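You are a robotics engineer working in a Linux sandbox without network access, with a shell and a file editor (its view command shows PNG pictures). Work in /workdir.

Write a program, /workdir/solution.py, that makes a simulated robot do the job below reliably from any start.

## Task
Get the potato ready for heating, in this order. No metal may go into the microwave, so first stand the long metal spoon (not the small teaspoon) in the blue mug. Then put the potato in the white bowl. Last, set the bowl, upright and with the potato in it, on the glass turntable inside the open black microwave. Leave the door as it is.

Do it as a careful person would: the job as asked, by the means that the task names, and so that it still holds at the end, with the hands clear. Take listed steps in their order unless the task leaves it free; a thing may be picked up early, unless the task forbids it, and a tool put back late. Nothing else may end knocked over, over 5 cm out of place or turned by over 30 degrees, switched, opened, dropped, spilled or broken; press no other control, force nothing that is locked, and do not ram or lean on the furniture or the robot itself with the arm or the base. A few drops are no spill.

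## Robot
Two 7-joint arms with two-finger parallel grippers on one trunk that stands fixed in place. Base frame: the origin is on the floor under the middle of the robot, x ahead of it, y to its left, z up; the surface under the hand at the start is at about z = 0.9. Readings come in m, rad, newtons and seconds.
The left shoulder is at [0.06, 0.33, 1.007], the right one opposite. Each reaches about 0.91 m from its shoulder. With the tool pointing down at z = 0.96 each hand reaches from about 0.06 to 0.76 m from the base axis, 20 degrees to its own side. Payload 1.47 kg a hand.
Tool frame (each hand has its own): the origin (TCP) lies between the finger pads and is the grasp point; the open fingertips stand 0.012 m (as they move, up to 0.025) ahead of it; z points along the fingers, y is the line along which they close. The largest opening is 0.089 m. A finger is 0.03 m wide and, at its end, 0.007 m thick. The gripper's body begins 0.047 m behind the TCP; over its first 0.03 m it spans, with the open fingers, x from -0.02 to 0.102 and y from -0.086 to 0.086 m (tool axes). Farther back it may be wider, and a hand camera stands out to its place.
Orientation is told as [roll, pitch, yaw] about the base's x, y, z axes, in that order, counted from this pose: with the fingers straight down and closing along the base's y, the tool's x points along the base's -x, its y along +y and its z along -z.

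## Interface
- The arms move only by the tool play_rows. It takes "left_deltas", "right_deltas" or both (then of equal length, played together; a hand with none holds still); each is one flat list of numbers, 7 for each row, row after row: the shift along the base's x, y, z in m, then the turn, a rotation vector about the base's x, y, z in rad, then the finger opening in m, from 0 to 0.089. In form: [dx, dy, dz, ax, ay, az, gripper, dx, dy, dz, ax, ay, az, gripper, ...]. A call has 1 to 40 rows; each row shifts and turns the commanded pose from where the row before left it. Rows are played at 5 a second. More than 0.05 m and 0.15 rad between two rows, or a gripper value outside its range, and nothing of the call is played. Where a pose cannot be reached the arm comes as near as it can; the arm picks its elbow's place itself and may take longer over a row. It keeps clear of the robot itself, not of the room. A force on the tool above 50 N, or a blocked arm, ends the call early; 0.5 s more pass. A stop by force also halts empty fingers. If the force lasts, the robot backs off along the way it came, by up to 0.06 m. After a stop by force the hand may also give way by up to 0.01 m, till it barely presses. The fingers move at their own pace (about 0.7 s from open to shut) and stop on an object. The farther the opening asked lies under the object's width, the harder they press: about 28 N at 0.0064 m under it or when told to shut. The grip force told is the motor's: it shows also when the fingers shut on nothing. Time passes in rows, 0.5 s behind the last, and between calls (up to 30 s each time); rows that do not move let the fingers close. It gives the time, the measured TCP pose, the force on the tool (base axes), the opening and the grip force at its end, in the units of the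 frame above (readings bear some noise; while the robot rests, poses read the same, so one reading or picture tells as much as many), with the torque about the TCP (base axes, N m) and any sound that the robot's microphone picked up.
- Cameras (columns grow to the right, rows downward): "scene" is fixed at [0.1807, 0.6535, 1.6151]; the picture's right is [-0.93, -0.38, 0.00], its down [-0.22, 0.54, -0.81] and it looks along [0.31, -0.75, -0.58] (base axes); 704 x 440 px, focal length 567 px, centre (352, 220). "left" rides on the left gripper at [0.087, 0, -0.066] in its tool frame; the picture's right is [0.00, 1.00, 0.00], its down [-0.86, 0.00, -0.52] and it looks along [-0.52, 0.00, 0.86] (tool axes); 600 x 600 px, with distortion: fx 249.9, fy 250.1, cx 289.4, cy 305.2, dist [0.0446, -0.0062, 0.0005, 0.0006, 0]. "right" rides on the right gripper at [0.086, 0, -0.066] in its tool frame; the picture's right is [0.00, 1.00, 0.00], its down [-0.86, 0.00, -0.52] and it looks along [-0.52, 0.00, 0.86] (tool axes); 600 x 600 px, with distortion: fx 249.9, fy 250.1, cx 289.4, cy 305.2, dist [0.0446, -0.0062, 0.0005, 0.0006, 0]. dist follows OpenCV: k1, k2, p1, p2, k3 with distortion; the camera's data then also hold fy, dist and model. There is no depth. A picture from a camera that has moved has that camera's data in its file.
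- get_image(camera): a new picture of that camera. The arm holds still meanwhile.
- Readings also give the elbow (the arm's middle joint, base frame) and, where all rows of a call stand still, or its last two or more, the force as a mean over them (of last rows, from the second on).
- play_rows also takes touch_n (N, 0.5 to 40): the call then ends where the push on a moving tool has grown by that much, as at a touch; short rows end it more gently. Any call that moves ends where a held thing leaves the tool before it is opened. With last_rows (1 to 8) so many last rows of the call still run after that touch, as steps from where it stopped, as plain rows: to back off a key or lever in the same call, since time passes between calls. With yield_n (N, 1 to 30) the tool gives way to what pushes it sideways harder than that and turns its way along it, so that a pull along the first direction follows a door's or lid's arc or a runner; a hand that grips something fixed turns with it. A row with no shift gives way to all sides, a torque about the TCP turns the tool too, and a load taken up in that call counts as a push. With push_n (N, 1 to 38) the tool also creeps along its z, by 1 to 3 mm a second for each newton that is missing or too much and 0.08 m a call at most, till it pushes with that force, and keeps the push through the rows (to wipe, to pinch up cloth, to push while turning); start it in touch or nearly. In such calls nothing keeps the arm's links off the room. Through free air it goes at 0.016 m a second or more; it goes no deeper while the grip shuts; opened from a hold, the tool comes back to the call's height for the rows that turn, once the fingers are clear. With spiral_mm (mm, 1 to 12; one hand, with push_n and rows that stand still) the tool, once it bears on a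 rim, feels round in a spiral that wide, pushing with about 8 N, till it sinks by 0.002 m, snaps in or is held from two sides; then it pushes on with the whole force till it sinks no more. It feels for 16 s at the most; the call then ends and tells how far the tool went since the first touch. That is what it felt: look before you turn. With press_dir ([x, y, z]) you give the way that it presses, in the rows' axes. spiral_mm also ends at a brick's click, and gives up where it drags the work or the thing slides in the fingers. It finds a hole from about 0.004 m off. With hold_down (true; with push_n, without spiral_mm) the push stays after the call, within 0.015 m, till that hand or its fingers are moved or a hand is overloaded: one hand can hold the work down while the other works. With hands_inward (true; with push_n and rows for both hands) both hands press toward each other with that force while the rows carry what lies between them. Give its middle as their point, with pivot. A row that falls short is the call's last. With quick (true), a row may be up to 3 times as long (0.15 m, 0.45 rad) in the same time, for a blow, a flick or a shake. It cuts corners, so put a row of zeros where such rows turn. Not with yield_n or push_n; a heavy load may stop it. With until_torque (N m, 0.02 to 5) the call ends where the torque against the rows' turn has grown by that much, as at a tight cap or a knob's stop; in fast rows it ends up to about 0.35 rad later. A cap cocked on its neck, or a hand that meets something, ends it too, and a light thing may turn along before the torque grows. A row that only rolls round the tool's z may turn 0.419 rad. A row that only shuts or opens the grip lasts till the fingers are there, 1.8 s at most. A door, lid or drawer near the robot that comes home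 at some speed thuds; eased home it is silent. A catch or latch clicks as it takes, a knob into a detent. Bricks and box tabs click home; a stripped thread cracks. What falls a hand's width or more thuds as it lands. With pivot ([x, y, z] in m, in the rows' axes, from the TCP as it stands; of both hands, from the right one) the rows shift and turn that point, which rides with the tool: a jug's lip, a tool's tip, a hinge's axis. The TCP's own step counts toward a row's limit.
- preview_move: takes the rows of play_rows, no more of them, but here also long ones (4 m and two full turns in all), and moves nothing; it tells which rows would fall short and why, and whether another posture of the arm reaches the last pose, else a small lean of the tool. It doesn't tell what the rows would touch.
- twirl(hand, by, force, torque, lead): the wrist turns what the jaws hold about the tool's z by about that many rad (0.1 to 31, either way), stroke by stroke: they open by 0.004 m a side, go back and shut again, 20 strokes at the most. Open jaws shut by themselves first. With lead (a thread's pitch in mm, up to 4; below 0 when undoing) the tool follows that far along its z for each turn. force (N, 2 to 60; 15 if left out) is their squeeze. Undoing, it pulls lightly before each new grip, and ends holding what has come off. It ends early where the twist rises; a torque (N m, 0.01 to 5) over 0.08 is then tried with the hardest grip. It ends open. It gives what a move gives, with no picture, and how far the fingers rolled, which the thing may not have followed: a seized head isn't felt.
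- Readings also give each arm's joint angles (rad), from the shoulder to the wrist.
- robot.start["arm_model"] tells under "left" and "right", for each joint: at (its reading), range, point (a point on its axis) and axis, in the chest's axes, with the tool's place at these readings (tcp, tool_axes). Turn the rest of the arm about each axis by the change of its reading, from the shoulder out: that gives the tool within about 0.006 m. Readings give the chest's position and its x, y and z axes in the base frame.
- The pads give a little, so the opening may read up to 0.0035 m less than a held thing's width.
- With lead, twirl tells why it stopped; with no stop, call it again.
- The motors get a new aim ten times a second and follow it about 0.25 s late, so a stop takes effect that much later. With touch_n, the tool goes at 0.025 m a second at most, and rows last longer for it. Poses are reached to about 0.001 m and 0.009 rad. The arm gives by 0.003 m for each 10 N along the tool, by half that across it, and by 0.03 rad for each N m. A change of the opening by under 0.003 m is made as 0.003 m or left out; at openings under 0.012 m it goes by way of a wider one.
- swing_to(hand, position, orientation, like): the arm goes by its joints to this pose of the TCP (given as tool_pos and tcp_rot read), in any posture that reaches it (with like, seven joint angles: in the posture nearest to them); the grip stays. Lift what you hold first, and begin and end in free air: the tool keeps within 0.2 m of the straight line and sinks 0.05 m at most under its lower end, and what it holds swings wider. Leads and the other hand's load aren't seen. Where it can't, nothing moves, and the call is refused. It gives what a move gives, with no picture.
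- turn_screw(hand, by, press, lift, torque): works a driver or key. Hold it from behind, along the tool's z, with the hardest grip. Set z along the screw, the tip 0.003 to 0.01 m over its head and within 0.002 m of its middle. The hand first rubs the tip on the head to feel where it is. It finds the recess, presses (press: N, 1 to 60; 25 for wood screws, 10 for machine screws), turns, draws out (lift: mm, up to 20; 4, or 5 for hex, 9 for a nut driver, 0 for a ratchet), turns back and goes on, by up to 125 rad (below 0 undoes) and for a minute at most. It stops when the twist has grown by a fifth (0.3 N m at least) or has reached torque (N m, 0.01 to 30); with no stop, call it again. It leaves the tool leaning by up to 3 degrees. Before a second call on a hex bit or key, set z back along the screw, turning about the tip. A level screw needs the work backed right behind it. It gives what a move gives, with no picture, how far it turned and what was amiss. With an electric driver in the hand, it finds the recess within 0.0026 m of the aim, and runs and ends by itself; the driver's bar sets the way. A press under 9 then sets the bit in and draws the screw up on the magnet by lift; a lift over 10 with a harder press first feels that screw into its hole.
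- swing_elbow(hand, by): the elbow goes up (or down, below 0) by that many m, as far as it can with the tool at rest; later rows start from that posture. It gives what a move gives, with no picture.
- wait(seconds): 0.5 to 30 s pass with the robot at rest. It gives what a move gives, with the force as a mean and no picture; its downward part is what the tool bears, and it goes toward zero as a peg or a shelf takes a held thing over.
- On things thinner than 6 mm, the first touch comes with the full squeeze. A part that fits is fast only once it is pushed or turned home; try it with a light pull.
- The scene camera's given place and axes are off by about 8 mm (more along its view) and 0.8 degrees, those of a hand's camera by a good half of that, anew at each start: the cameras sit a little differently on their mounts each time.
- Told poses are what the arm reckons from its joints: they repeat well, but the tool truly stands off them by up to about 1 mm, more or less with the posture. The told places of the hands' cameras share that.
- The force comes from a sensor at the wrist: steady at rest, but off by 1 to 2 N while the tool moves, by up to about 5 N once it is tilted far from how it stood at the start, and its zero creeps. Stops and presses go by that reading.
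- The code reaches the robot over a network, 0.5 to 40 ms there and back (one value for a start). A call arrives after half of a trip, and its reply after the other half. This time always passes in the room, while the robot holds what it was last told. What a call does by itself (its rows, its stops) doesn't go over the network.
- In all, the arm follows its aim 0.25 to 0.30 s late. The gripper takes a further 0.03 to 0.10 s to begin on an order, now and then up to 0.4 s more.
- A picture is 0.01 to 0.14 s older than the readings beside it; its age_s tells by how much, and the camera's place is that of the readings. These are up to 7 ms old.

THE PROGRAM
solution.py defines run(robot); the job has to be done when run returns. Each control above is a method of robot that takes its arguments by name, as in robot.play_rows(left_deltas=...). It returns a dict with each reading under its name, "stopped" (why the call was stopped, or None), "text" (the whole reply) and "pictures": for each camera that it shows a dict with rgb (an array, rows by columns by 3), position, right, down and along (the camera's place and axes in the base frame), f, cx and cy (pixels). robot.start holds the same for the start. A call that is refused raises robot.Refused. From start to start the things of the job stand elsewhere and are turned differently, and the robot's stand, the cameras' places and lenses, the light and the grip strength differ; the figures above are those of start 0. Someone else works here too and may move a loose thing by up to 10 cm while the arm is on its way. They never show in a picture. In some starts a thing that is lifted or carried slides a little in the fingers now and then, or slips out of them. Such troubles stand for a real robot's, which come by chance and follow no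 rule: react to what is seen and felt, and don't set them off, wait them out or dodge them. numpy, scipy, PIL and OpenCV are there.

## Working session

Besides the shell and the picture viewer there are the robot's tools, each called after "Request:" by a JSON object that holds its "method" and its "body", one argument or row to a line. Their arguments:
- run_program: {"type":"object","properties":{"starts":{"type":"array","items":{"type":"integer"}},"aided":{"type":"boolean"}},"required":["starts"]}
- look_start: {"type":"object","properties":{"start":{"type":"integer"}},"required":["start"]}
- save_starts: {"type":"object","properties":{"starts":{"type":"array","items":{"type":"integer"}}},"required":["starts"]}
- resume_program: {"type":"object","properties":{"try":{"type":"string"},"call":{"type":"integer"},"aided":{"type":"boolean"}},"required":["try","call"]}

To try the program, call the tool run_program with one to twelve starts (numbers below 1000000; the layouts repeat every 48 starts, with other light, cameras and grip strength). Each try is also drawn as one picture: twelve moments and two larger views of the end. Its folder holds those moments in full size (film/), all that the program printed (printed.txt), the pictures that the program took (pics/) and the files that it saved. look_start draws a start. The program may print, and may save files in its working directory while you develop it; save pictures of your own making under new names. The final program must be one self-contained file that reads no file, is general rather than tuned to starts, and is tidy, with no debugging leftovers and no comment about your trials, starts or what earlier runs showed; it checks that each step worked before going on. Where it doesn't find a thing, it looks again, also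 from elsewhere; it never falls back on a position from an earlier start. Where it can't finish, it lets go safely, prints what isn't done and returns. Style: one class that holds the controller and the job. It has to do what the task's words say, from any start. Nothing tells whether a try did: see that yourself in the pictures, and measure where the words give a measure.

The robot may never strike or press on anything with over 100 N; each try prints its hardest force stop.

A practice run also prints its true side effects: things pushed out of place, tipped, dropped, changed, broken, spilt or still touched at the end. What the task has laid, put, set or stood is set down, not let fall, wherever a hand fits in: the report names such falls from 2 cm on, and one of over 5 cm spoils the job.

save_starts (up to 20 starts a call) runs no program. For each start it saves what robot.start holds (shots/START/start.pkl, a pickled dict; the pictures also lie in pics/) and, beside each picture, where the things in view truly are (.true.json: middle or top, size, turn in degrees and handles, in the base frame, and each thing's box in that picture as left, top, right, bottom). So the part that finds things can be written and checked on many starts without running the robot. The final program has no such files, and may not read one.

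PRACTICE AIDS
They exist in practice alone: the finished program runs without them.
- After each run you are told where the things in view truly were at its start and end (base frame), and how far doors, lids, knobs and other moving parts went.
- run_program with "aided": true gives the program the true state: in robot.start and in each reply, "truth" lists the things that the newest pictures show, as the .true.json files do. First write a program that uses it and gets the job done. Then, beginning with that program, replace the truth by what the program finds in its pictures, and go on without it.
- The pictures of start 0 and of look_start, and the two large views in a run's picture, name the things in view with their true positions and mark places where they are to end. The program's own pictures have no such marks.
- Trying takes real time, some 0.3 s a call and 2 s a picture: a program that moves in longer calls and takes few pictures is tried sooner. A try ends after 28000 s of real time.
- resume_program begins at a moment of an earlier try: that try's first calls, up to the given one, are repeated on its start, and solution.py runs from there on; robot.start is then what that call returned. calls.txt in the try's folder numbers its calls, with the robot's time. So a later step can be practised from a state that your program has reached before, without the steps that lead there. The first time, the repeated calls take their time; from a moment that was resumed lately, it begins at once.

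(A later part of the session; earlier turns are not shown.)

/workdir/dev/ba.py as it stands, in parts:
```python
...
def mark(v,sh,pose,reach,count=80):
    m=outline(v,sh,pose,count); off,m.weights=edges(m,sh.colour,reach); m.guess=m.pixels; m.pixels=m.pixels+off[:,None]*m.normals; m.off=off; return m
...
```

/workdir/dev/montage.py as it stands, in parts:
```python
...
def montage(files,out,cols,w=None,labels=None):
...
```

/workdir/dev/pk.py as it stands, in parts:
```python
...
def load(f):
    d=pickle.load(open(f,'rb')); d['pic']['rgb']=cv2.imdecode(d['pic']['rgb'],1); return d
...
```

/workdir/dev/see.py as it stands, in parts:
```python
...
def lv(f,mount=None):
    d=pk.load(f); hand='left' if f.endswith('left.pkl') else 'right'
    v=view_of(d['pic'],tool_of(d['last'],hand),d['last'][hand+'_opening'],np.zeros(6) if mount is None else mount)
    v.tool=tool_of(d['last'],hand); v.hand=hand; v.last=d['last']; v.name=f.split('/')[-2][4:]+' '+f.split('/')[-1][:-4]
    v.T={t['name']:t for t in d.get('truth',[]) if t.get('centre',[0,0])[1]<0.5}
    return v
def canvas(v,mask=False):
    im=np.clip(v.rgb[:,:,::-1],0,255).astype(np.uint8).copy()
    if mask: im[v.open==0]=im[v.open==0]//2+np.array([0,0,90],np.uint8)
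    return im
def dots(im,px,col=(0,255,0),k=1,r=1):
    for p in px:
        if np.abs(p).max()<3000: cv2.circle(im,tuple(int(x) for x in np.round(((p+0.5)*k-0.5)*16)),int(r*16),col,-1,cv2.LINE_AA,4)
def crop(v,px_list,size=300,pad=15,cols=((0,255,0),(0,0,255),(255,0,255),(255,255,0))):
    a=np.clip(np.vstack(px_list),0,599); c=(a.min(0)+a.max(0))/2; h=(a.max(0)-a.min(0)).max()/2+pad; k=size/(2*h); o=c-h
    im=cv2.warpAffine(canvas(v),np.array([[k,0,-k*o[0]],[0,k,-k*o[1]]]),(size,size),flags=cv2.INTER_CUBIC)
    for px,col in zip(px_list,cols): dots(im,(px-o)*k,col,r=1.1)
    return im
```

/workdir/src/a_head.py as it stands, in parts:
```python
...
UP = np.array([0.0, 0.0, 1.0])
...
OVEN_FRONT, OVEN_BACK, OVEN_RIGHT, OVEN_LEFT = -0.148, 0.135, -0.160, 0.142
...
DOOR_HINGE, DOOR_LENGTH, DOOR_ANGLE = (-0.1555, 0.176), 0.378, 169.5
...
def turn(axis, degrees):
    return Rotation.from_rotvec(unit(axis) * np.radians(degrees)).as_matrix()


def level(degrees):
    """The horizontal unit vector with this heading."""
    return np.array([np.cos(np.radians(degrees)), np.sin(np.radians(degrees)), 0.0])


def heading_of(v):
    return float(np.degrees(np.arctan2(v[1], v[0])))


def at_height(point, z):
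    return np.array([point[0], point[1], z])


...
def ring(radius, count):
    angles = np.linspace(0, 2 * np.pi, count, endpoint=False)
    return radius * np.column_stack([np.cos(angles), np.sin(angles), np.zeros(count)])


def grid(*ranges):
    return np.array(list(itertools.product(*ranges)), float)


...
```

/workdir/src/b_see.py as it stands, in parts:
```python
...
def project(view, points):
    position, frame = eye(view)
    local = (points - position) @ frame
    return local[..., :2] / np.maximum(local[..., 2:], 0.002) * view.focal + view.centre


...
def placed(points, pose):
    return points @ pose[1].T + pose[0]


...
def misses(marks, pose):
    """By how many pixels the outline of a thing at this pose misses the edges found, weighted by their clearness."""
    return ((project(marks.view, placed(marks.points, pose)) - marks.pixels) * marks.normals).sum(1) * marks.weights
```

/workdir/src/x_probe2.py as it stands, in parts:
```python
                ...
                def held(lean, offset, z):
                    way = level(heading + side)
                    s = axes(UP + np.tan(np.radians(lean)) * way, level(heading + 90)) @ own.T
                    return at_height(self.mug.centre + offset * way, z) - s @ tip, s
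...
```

View /tmp/v/r.png

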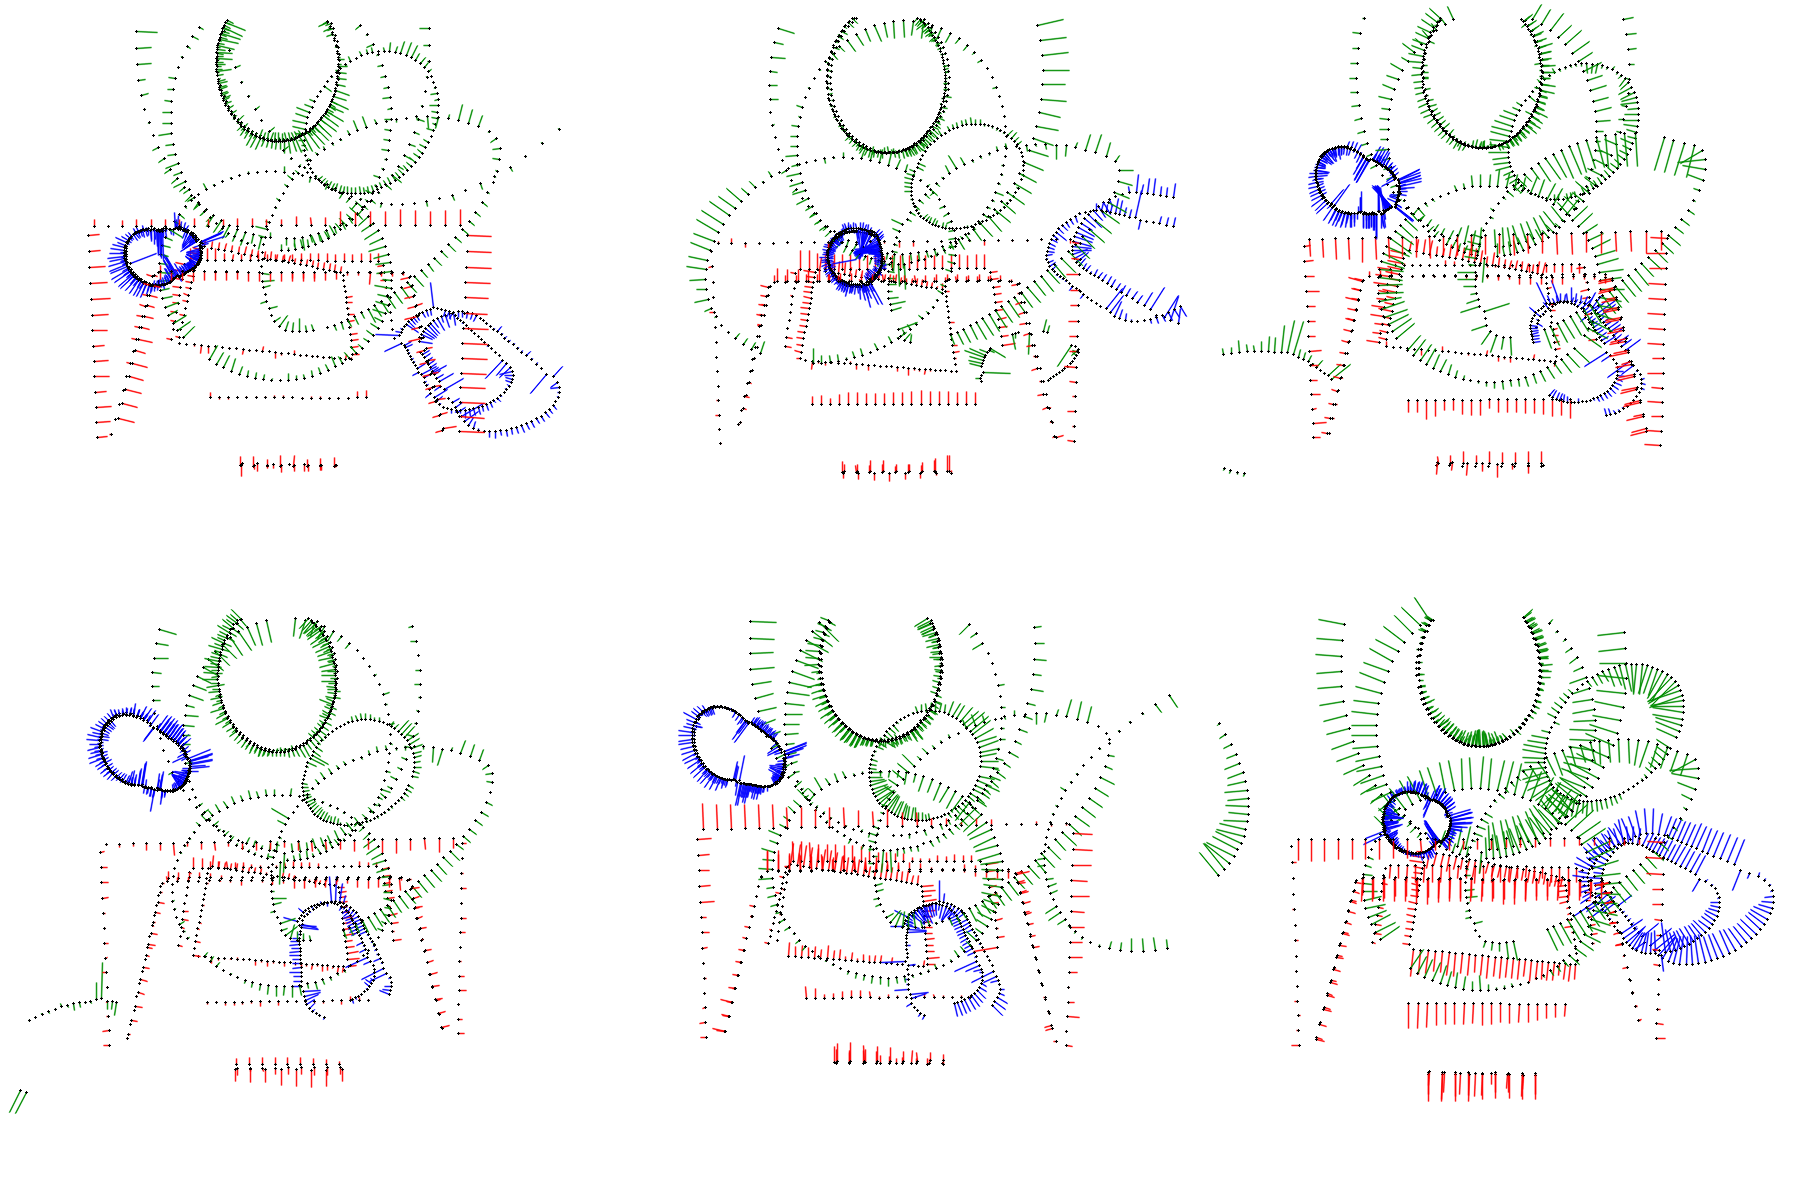

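```bash
cd /workdir/dev; cat > ov.py <<'E'
from ba import *
M=pickle.load(open('/tmp/mounts2.pkl','rb'))
def drawbox(im,v,origin,heading,lo,hi,col,k):
    C=grid(*zip(lo,hi))@turn(UP,heading).T+origin
    for i in range(8):
        for j in range(i):
            if bin(i^j).count('1')==1:
                L=np.linspace(C[i],C[j],60); p,R=eye(v); L=L[(L-p)@R[:,2]>0.03]
                if len(L): dots(im,project(v,L),col,k,0.8)
ims=[]
for run,tag in [('016_start1','p01'),('016_start9','p02'),('016_start9','p03'),('016_start1','p31'),('016_start4','p05'),('016_start4','p32')]:
    v=lv(glob.glob(f'../runs/{run}/{tag}*')[0],M[run]['right']); o=lv(glob.glob(f'../runs/{run}/p01*')[0]).T['microwave cavity']
    c,h=at_height(o['top'],0),o['yaw']+90; k=1.1
    im=cv2.resize((255*(canvas(v)/255.)**0.55).astype(np.uint8),None,fx=k,fy=k)
    io=lambda x,y:c+turn(UP,h)@[x,y,0]; top=1.175
    hinge=(io(*DOOR_HINGE),h+DOOR_ANGLE)
    drawbox(im,v,*hinge,(0,-0.025,0.915),(DOOR_LENGTH,0.017,top),(0,255,0),k)
    drawbox(im,v,*hinge,(DOOR_LENGTH-0.035,0,0.95),(DOOR_LENGTH,0.032,top-0.04),(0,255,255),k)
    drawbox(im,v,c,h,(OVEN_FRONT-0.035,-0.3,0.9),(OVEN_FRONT,-0.185,top),(0,0,255),k)
    drawbox(im,v,at_height(io(0.14,-0.285),0),0,(-0.41,0,0.9),(0,0.095,1.07),(255,0,255),k)
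    dots(im,project(v,ring(0.125,90)+at_height(c,0.972)),(255,0,0),k,0.8)
    ims.append(im)
montage(ims,'/tmp/v/m.png',3,660)
E
python3 ov.py
```

```text
(no output)
```

View /tmp/v/m.png

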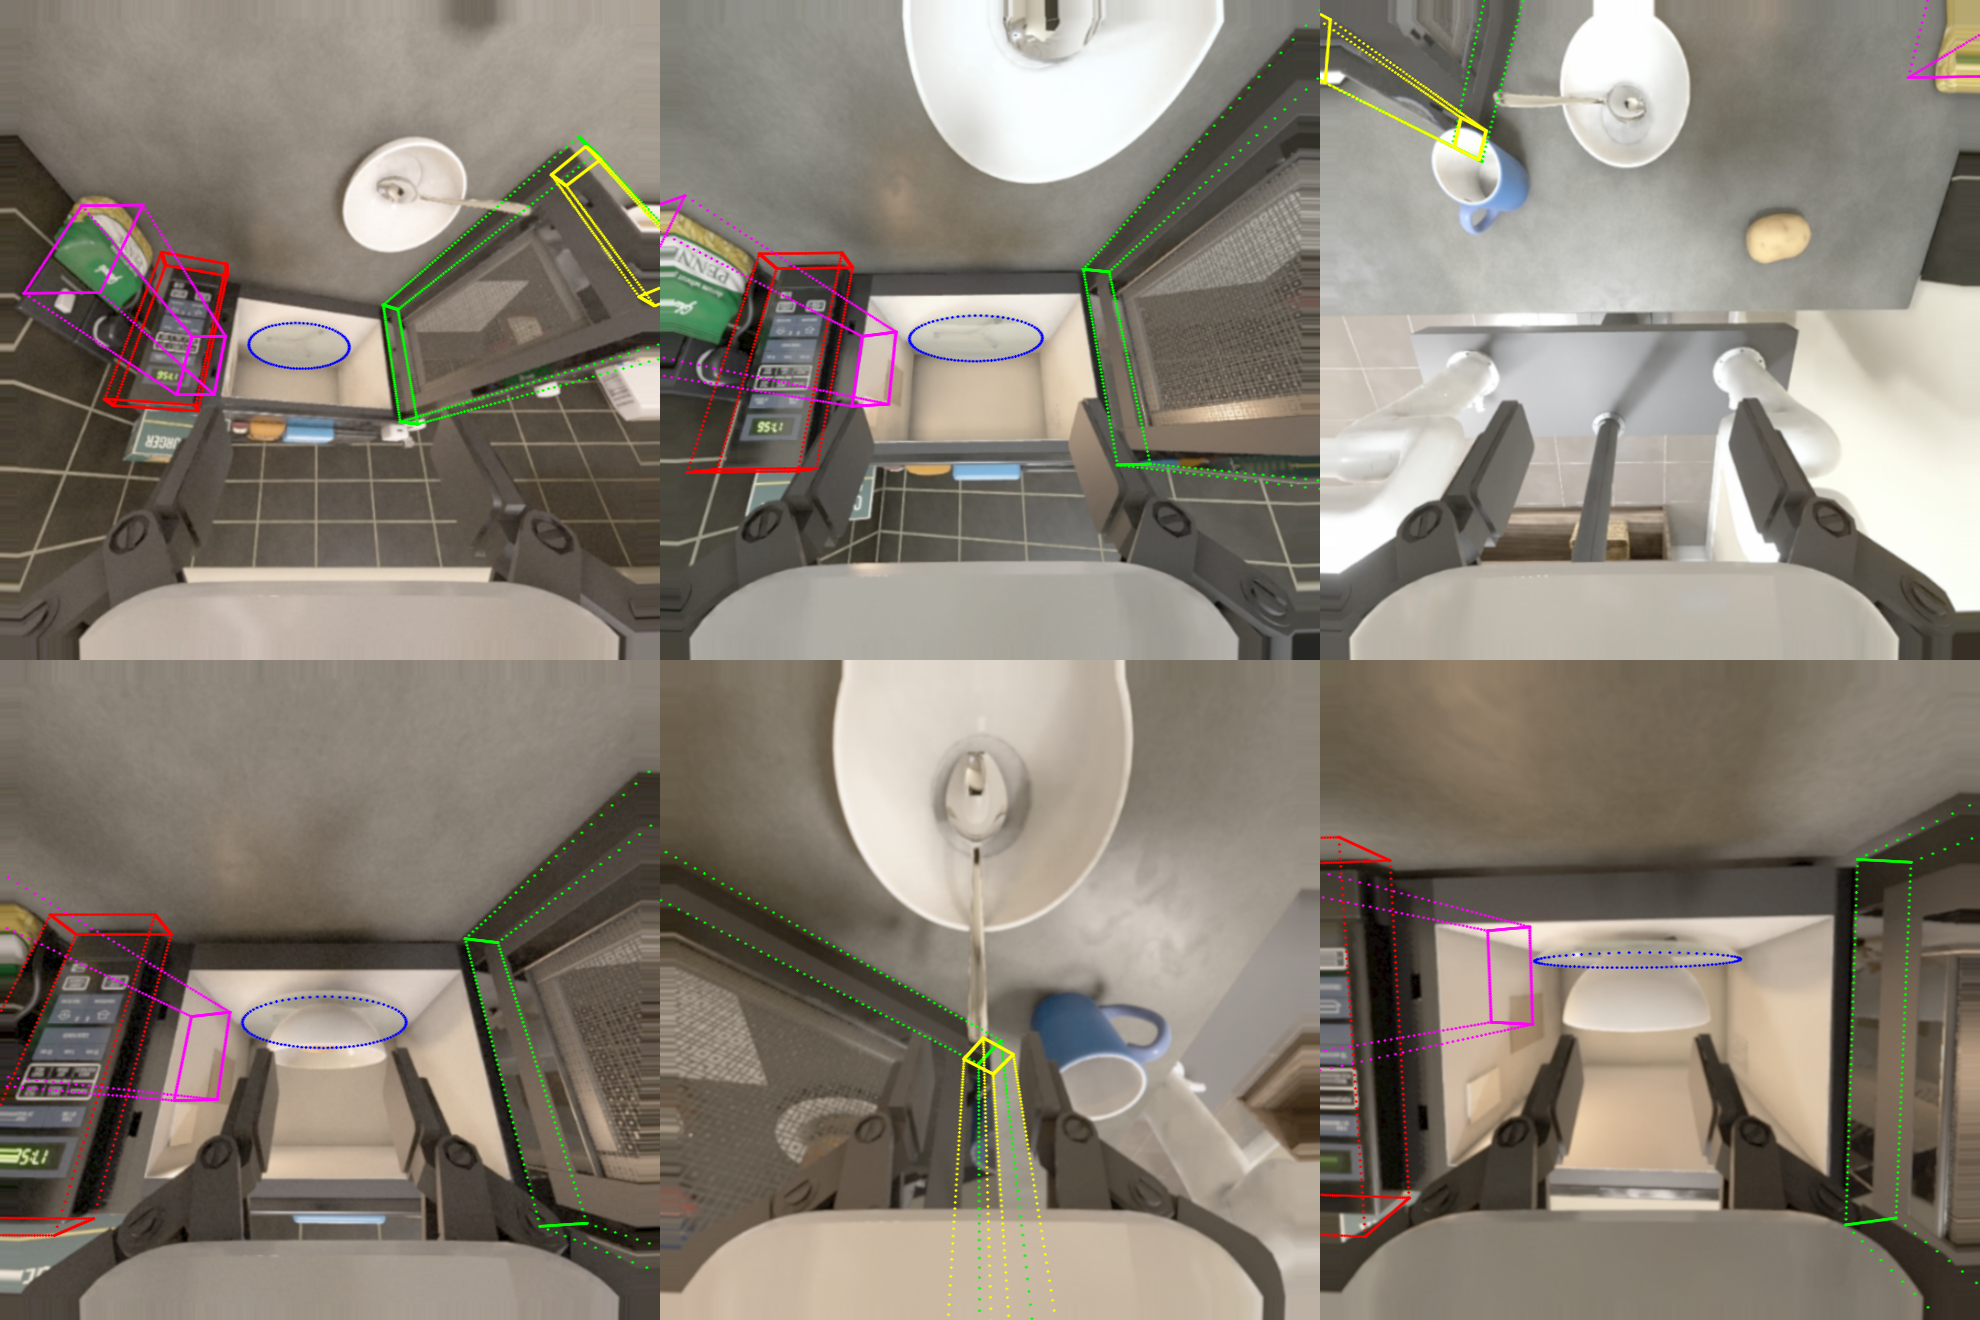

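```bash
cd /workdir/dev; cat > sp.py <<'E'
from ba import *
M=pickle.load(open('/tmp/mounts2.pkl','rb'))
S_=np.array([0,0.002,0.007,0.016,0.028,0.040,0.050,0.057,0.063,0.072,0.085,0.105,0.135,0.165,0.182,0.187,0.189])
W0=np.array([0.0,0.005,0.010,0.015,0.0185,0.0193,0.016,0.011,0.004,0.0025,0.003,0.004,0.005,0.006,0.006,0.004,0.0])
H0=np.array([0,0,-0.001,-0.002,-0.003,-0.003,-0.003,-0.002,0.0,0.005,0.009,0.010,0.007,0.003,0.001,0.0,0.0])
def spoon_pts(W,H):
    a=np.column_stack([S_,W,H]); return np.vstack([a,(a*[1,-1,1])[-2:0:-1]])
def spose(t,g):
    u=level(t['yaw']+180+g[3]*100); c=np.array(t['centre']); tip=at_height(c+g[0]*u+g[4]*np.cross(UP,u),g[1])
    return tip,turn(UP,heading_of(u))@turn([0,-1,0],g[2]*1000)@turn([1,0,0],g[5]*1000)
if __name__=='__main__':
    vs=[lv(f,M[r]['right']) for r in M for tag in ('p01','p03','p05','p06') for f in glob.glob(f'../runs/{r}/{tag}*right.pkl')]
    vs=[v for v in vs if 'spoon' in v.T]
    W,H,g=W0.copy(),H0.copy(),np.array([-0.082,0.912,0.027,0,0,0]); offs=np.zeros((len(vs),3))
    for reach in (6,4,3,2,2):
        sh=Record(points=spoon_pts(W,H),convex=False,colour=None); ms=[]
        for v,o in zip(vs,offs):
            p,r=spose(v.T['spoon'],g); m=mark(v,sh,(p+o,r),reach,200)
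            m.s=m.points[:,0].copy(); m.side=np.sign(m.points[:,1]); ms.append(m)
        def res(x):
            n=len(S_)-2; W[1:-1]=x[:n]; H[1:-1]=x[n:2*n]; g[:]=x[2*n:2*n+6]; offs[:]=x[2*n+6:].reshape(-1,3); out=[]
            for m,o in zip(ms,offs):
                m.points=np.column_stack([m.s,m.side*np.interp(m.s,S_,W),np.interp(m.s,S_,H)]); p,r=spose(m.view.T['spoon'],g); out.append(misses(m,(p+o,r)))
            sl=np.diff(H)/np.diff(S_)
            return np.concatenate(out+[offs.ravel()/0.0006,np.diff(sl)*5,(W-W0)/0.002])
        x=optimize.least_squares(res,np.r_[W[1:-1],H[1:-1],g,offs.ravel()],loss='cauchy',f_scale=reach/3,x_scale=0.001,max_nfev=10).x; res(x)
    print('W',W.round(4).tolist()); print('H',H.round(4).tolist()); print(g.round(4))
    montage([crop(m.view,[m.guess[m.seen][::2]],390,8) for m in ms[:15]],'/tmp/v/m.png',5,390)
E
time python3 sp.py
```

```text
W [0.0, 0.0064, 0.0066, 0.0143, 0.0203, 0.0189, 0.0141, 0.0042, 0.0019, 0.0021, 0.0031, 0.0036, 0.0054, 0.0062, 0.0066, 0.0053, 0.0]
H [0.0, -0.009, -0.0075, 0.0045, -0.0031, -0.0038, -0.0026, -0.0015, -0.0002, 0.0038, 0.0031, 0.0027, -0.0037, -0.0051, -0.0027, -0.0009, 0.0]
[-8.350e-02  9.164e-01  2.820e-02 -5.000e-04  3.000e-04 -5.000e-04]
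real	0m43.368s
user	0m44.710s
sys	0m0.469s
```

View /tmp/v/m.png

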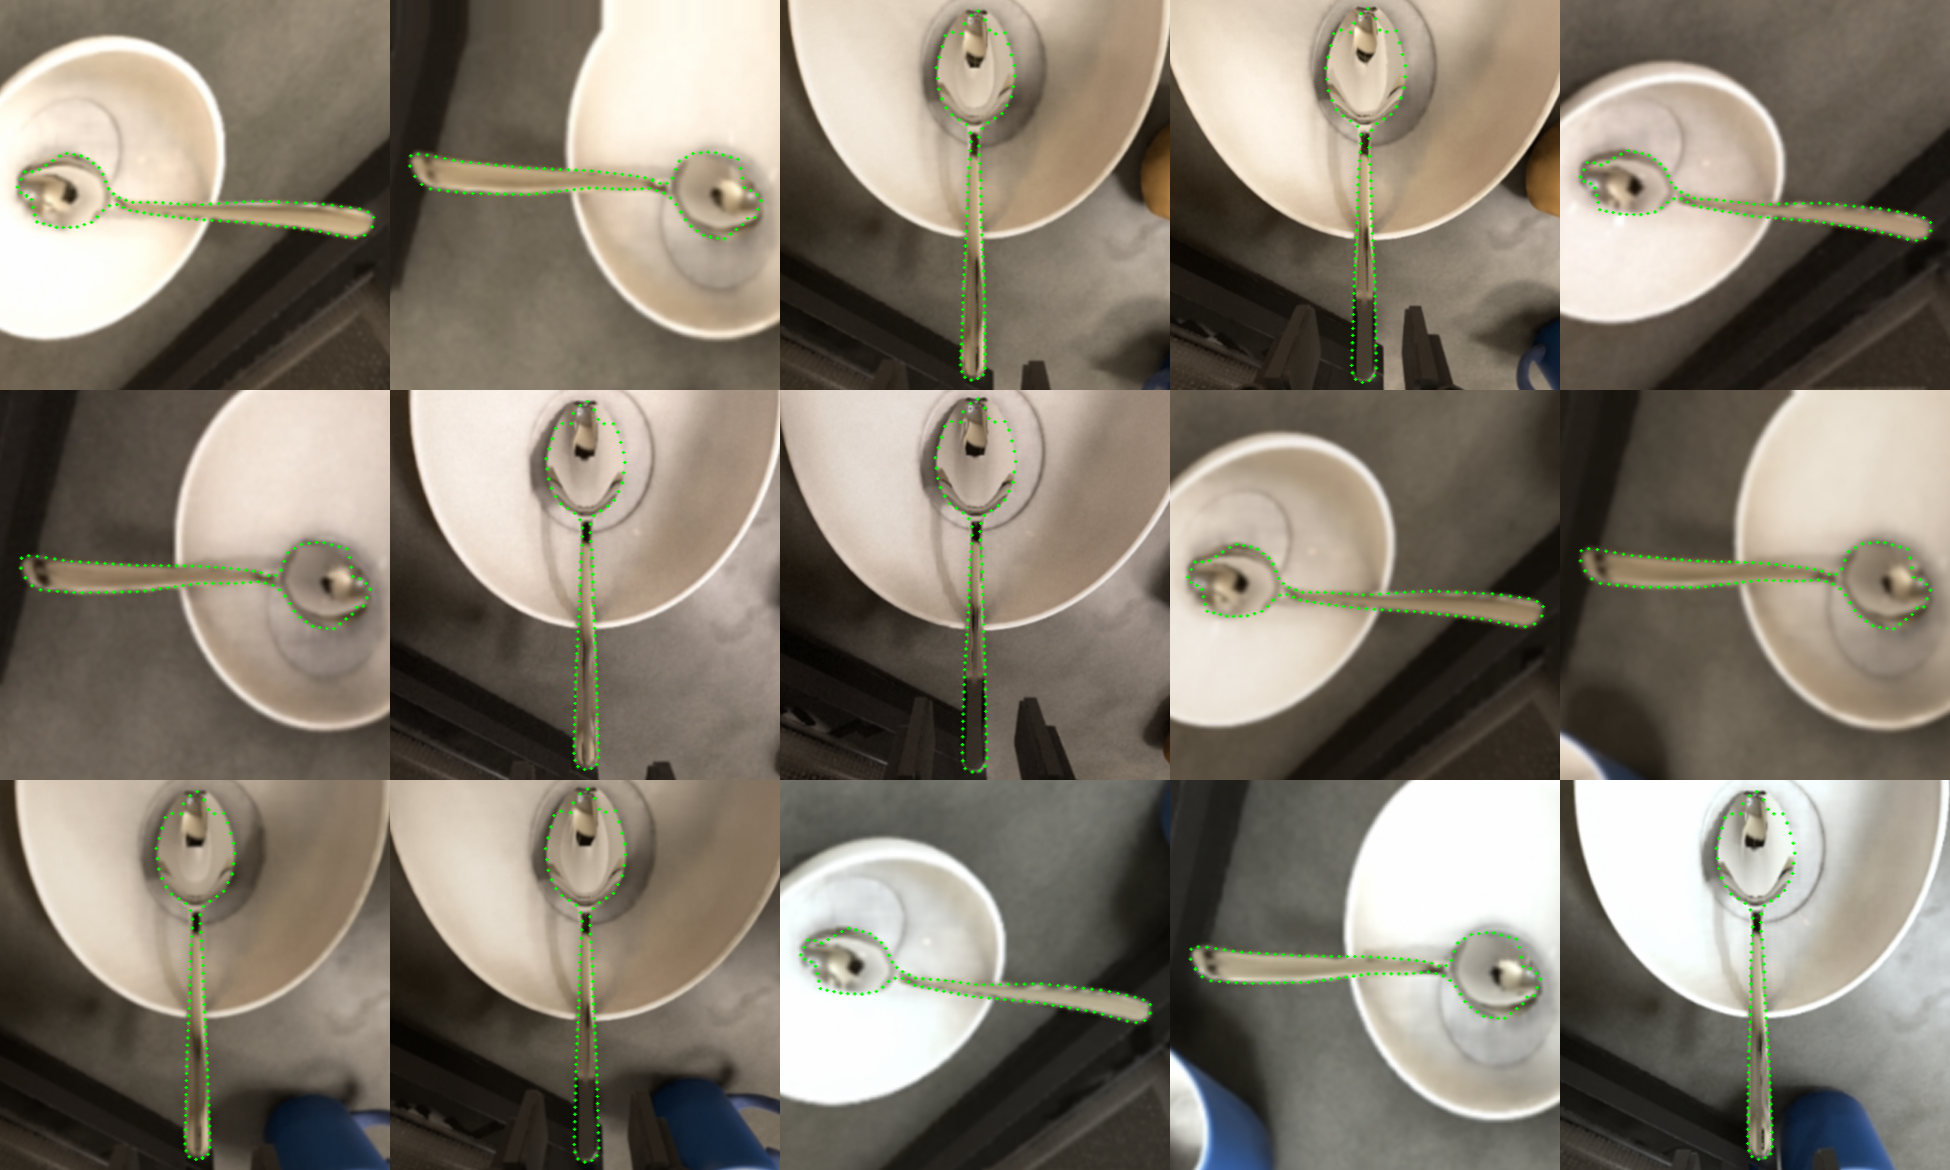

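```bash
cd /workdir/dev; cat > sp2.py <<'E'
from ba import *
M=pickle.load(open('/tmp/mounts2.pkl','rb'))
S_=np.array([0,0.002,0.007,0.015,0.025,0.035,0.044,0.051,0.056,0.060,0.072,0.085,0.105,0.135,0.165,0.182,0.187,0.189])
W0=np.array([0.0,0.0055,0.0105,0.0152,0.0187,0.0195,0.0175,0.013,0.007,0.0024,0.0022,0.003,0.0037,0.0053,0.0061,0.0063,0.0045,0.0])
H0=np.array([0,0,0,0,0,0,0,0,0,0.001,0.005,0.005,0.004,-0.002,-0.004,-0.002,-0.001,0.0])
def spoon_pts(W,H):
    a=np.column_stack([S_,W,H]); return np.vstack([a,(a*[1,-1,1])[-2:0:-1]])
def spose(t,g):
    u=level(t['yaw']+180); c=np.array(t['centre']); tip=at_height(c+g[0]*u,g[1])
    return tip,turn(UP,heading_of(u))@turn([0,-1,0],g[2]*1000)
if __name__=='__main__':
    vs=[]
    for r in M:
        for tag in ('p01','p03','p05','p07','p08'):
            v=lv(glob.glob(f'../runs/{r}/{tag}*right.pkl')[0],M[r]['right']); v.colours=None; v.held=None
            if tag=='p08': v.held=(vs[-1].tool,vs[-1].T['spoon'])
            if 'spoon' in v.T: vs.append(v)
    W,H,g=W0.copy(),H0.copy(),np.array([-0.083,0.914,0.0285]); offs=np.zeros((len(vs),6))
    def pose(v,o):
        if v.held is None: p,r=spose(v.T['spoon'],g); return p+o[:3],r
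        p,r=spose(v.held[1],g); P,R=v.held[0]; p,r=R.T@(p-P),R.T@r; T=cv2.Rodrigues(o[3:]*10)[0]
        return placed(T@p+o[:3],v.tool),v.tool[1]@T@r
    for reach in (10,6,4,3,2):
        sh=Record(points=spoon_pts(W,H),convex=False,colour=None); ms=[]
        for v,o in zip(vs,offs):
            m=mark(v,sh,pose(v,o),reach if v.held else min(reach,3),200)
            m.s=m.points[:,0].copy(); m.side=np.sign(m.points[:,1]); ms.append(m)
            if not v.held: m.weights*=np.where(m.s<0.025,0.3,1)
        sig=np.array([[0.002]*3+[0.003]*3 if v.held else [0.0005]*6 for v in vs])
        def res(x):
            n=len(S_)-2; W[1:-1]=x[:n]; H[1:-1]=x[n:2*n]; H[:9]=H[8]*S_[:9]/S_[8]; g[:]=x[2*n:2*n+3]; offs[:]=x[2*n+3:].reshape(-1,6); out=[]
            for m,o in zip(ms,offs):
                m.points=np.column_stack([m.s,m.side*np.interp(m.s,S_,W),np.interp(m.s,S_,H)]); out.append(misses(m,pose(m.view,o)))
            sl=np.diff(H)/np.diff(S_)
            return np.concatenate(out+[(offs/sig).ravel(),np.diff(sl)*10,(W-W0)/0.001,(x[n:2*n]-H0[1:-1])/0.01])
        x=optimize.least_squares(res,np.r_[W[1:-1],H[1:-1],g,offs.ravel()],loss='cauchy',f_scale=reach/3,x_scale=0.001,max_nfev=6).x; res(x)
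    print('W',W.round(4).tolist()); print('H',H.round(4).tolist()); print(g.round(4)); print((offs[[v.held is not None for v in vs]]*[1e3,1e3,1e3,573,573,573]).round(1))
    montage([crop(m.view,[m.guess[m.seen][::2]],390,8) for m in ms[:5]+[m for m in ms if m.view.held][1:]],'/tmp/v/m.png',5,390)
E
time python3 sp2.py
```

```text
W [0.0, 0.0077, 0.0118, 0.0159, 0.0189, 0.0199, 0.0179, 0.0143, 0.0089, 0.0024, 0.0021, 0.0028, 0.0034, 0.0052, 0.0062, 0.0066, 0.0053, 0.0]
H [0.0, 0.0001, 0.0002, 0.0004, 0.0006, 0.0009, 0.0011, 0.0013, 0.0014, 0.0034, 0.007, 0.0065, 0.0058, -0.0013, -0.0033, -0.0012, -0.0003, 0.0]
[-0.0828  0.9136  0.0294]
[[ 0.   0.4 -0.1 -1.1 -0.4 -0.6]
 [-0.  -0.1  0.9  0.1 -0.   0.5]
 [ 1.2  0.5  0.1 -0.5 -0.4  0.2]
 [ 0.1  0.6  0.3 -0.6 -0.3 -0.3]
 [ 1.9 -0.5 -0.1 -5.1 -2.7 -1.9]
 [-1.6  1.4  0.4  0.  -0.   0.2]]
real	0m34.148s
user	0m38.954s
sys	0m0.606s
```

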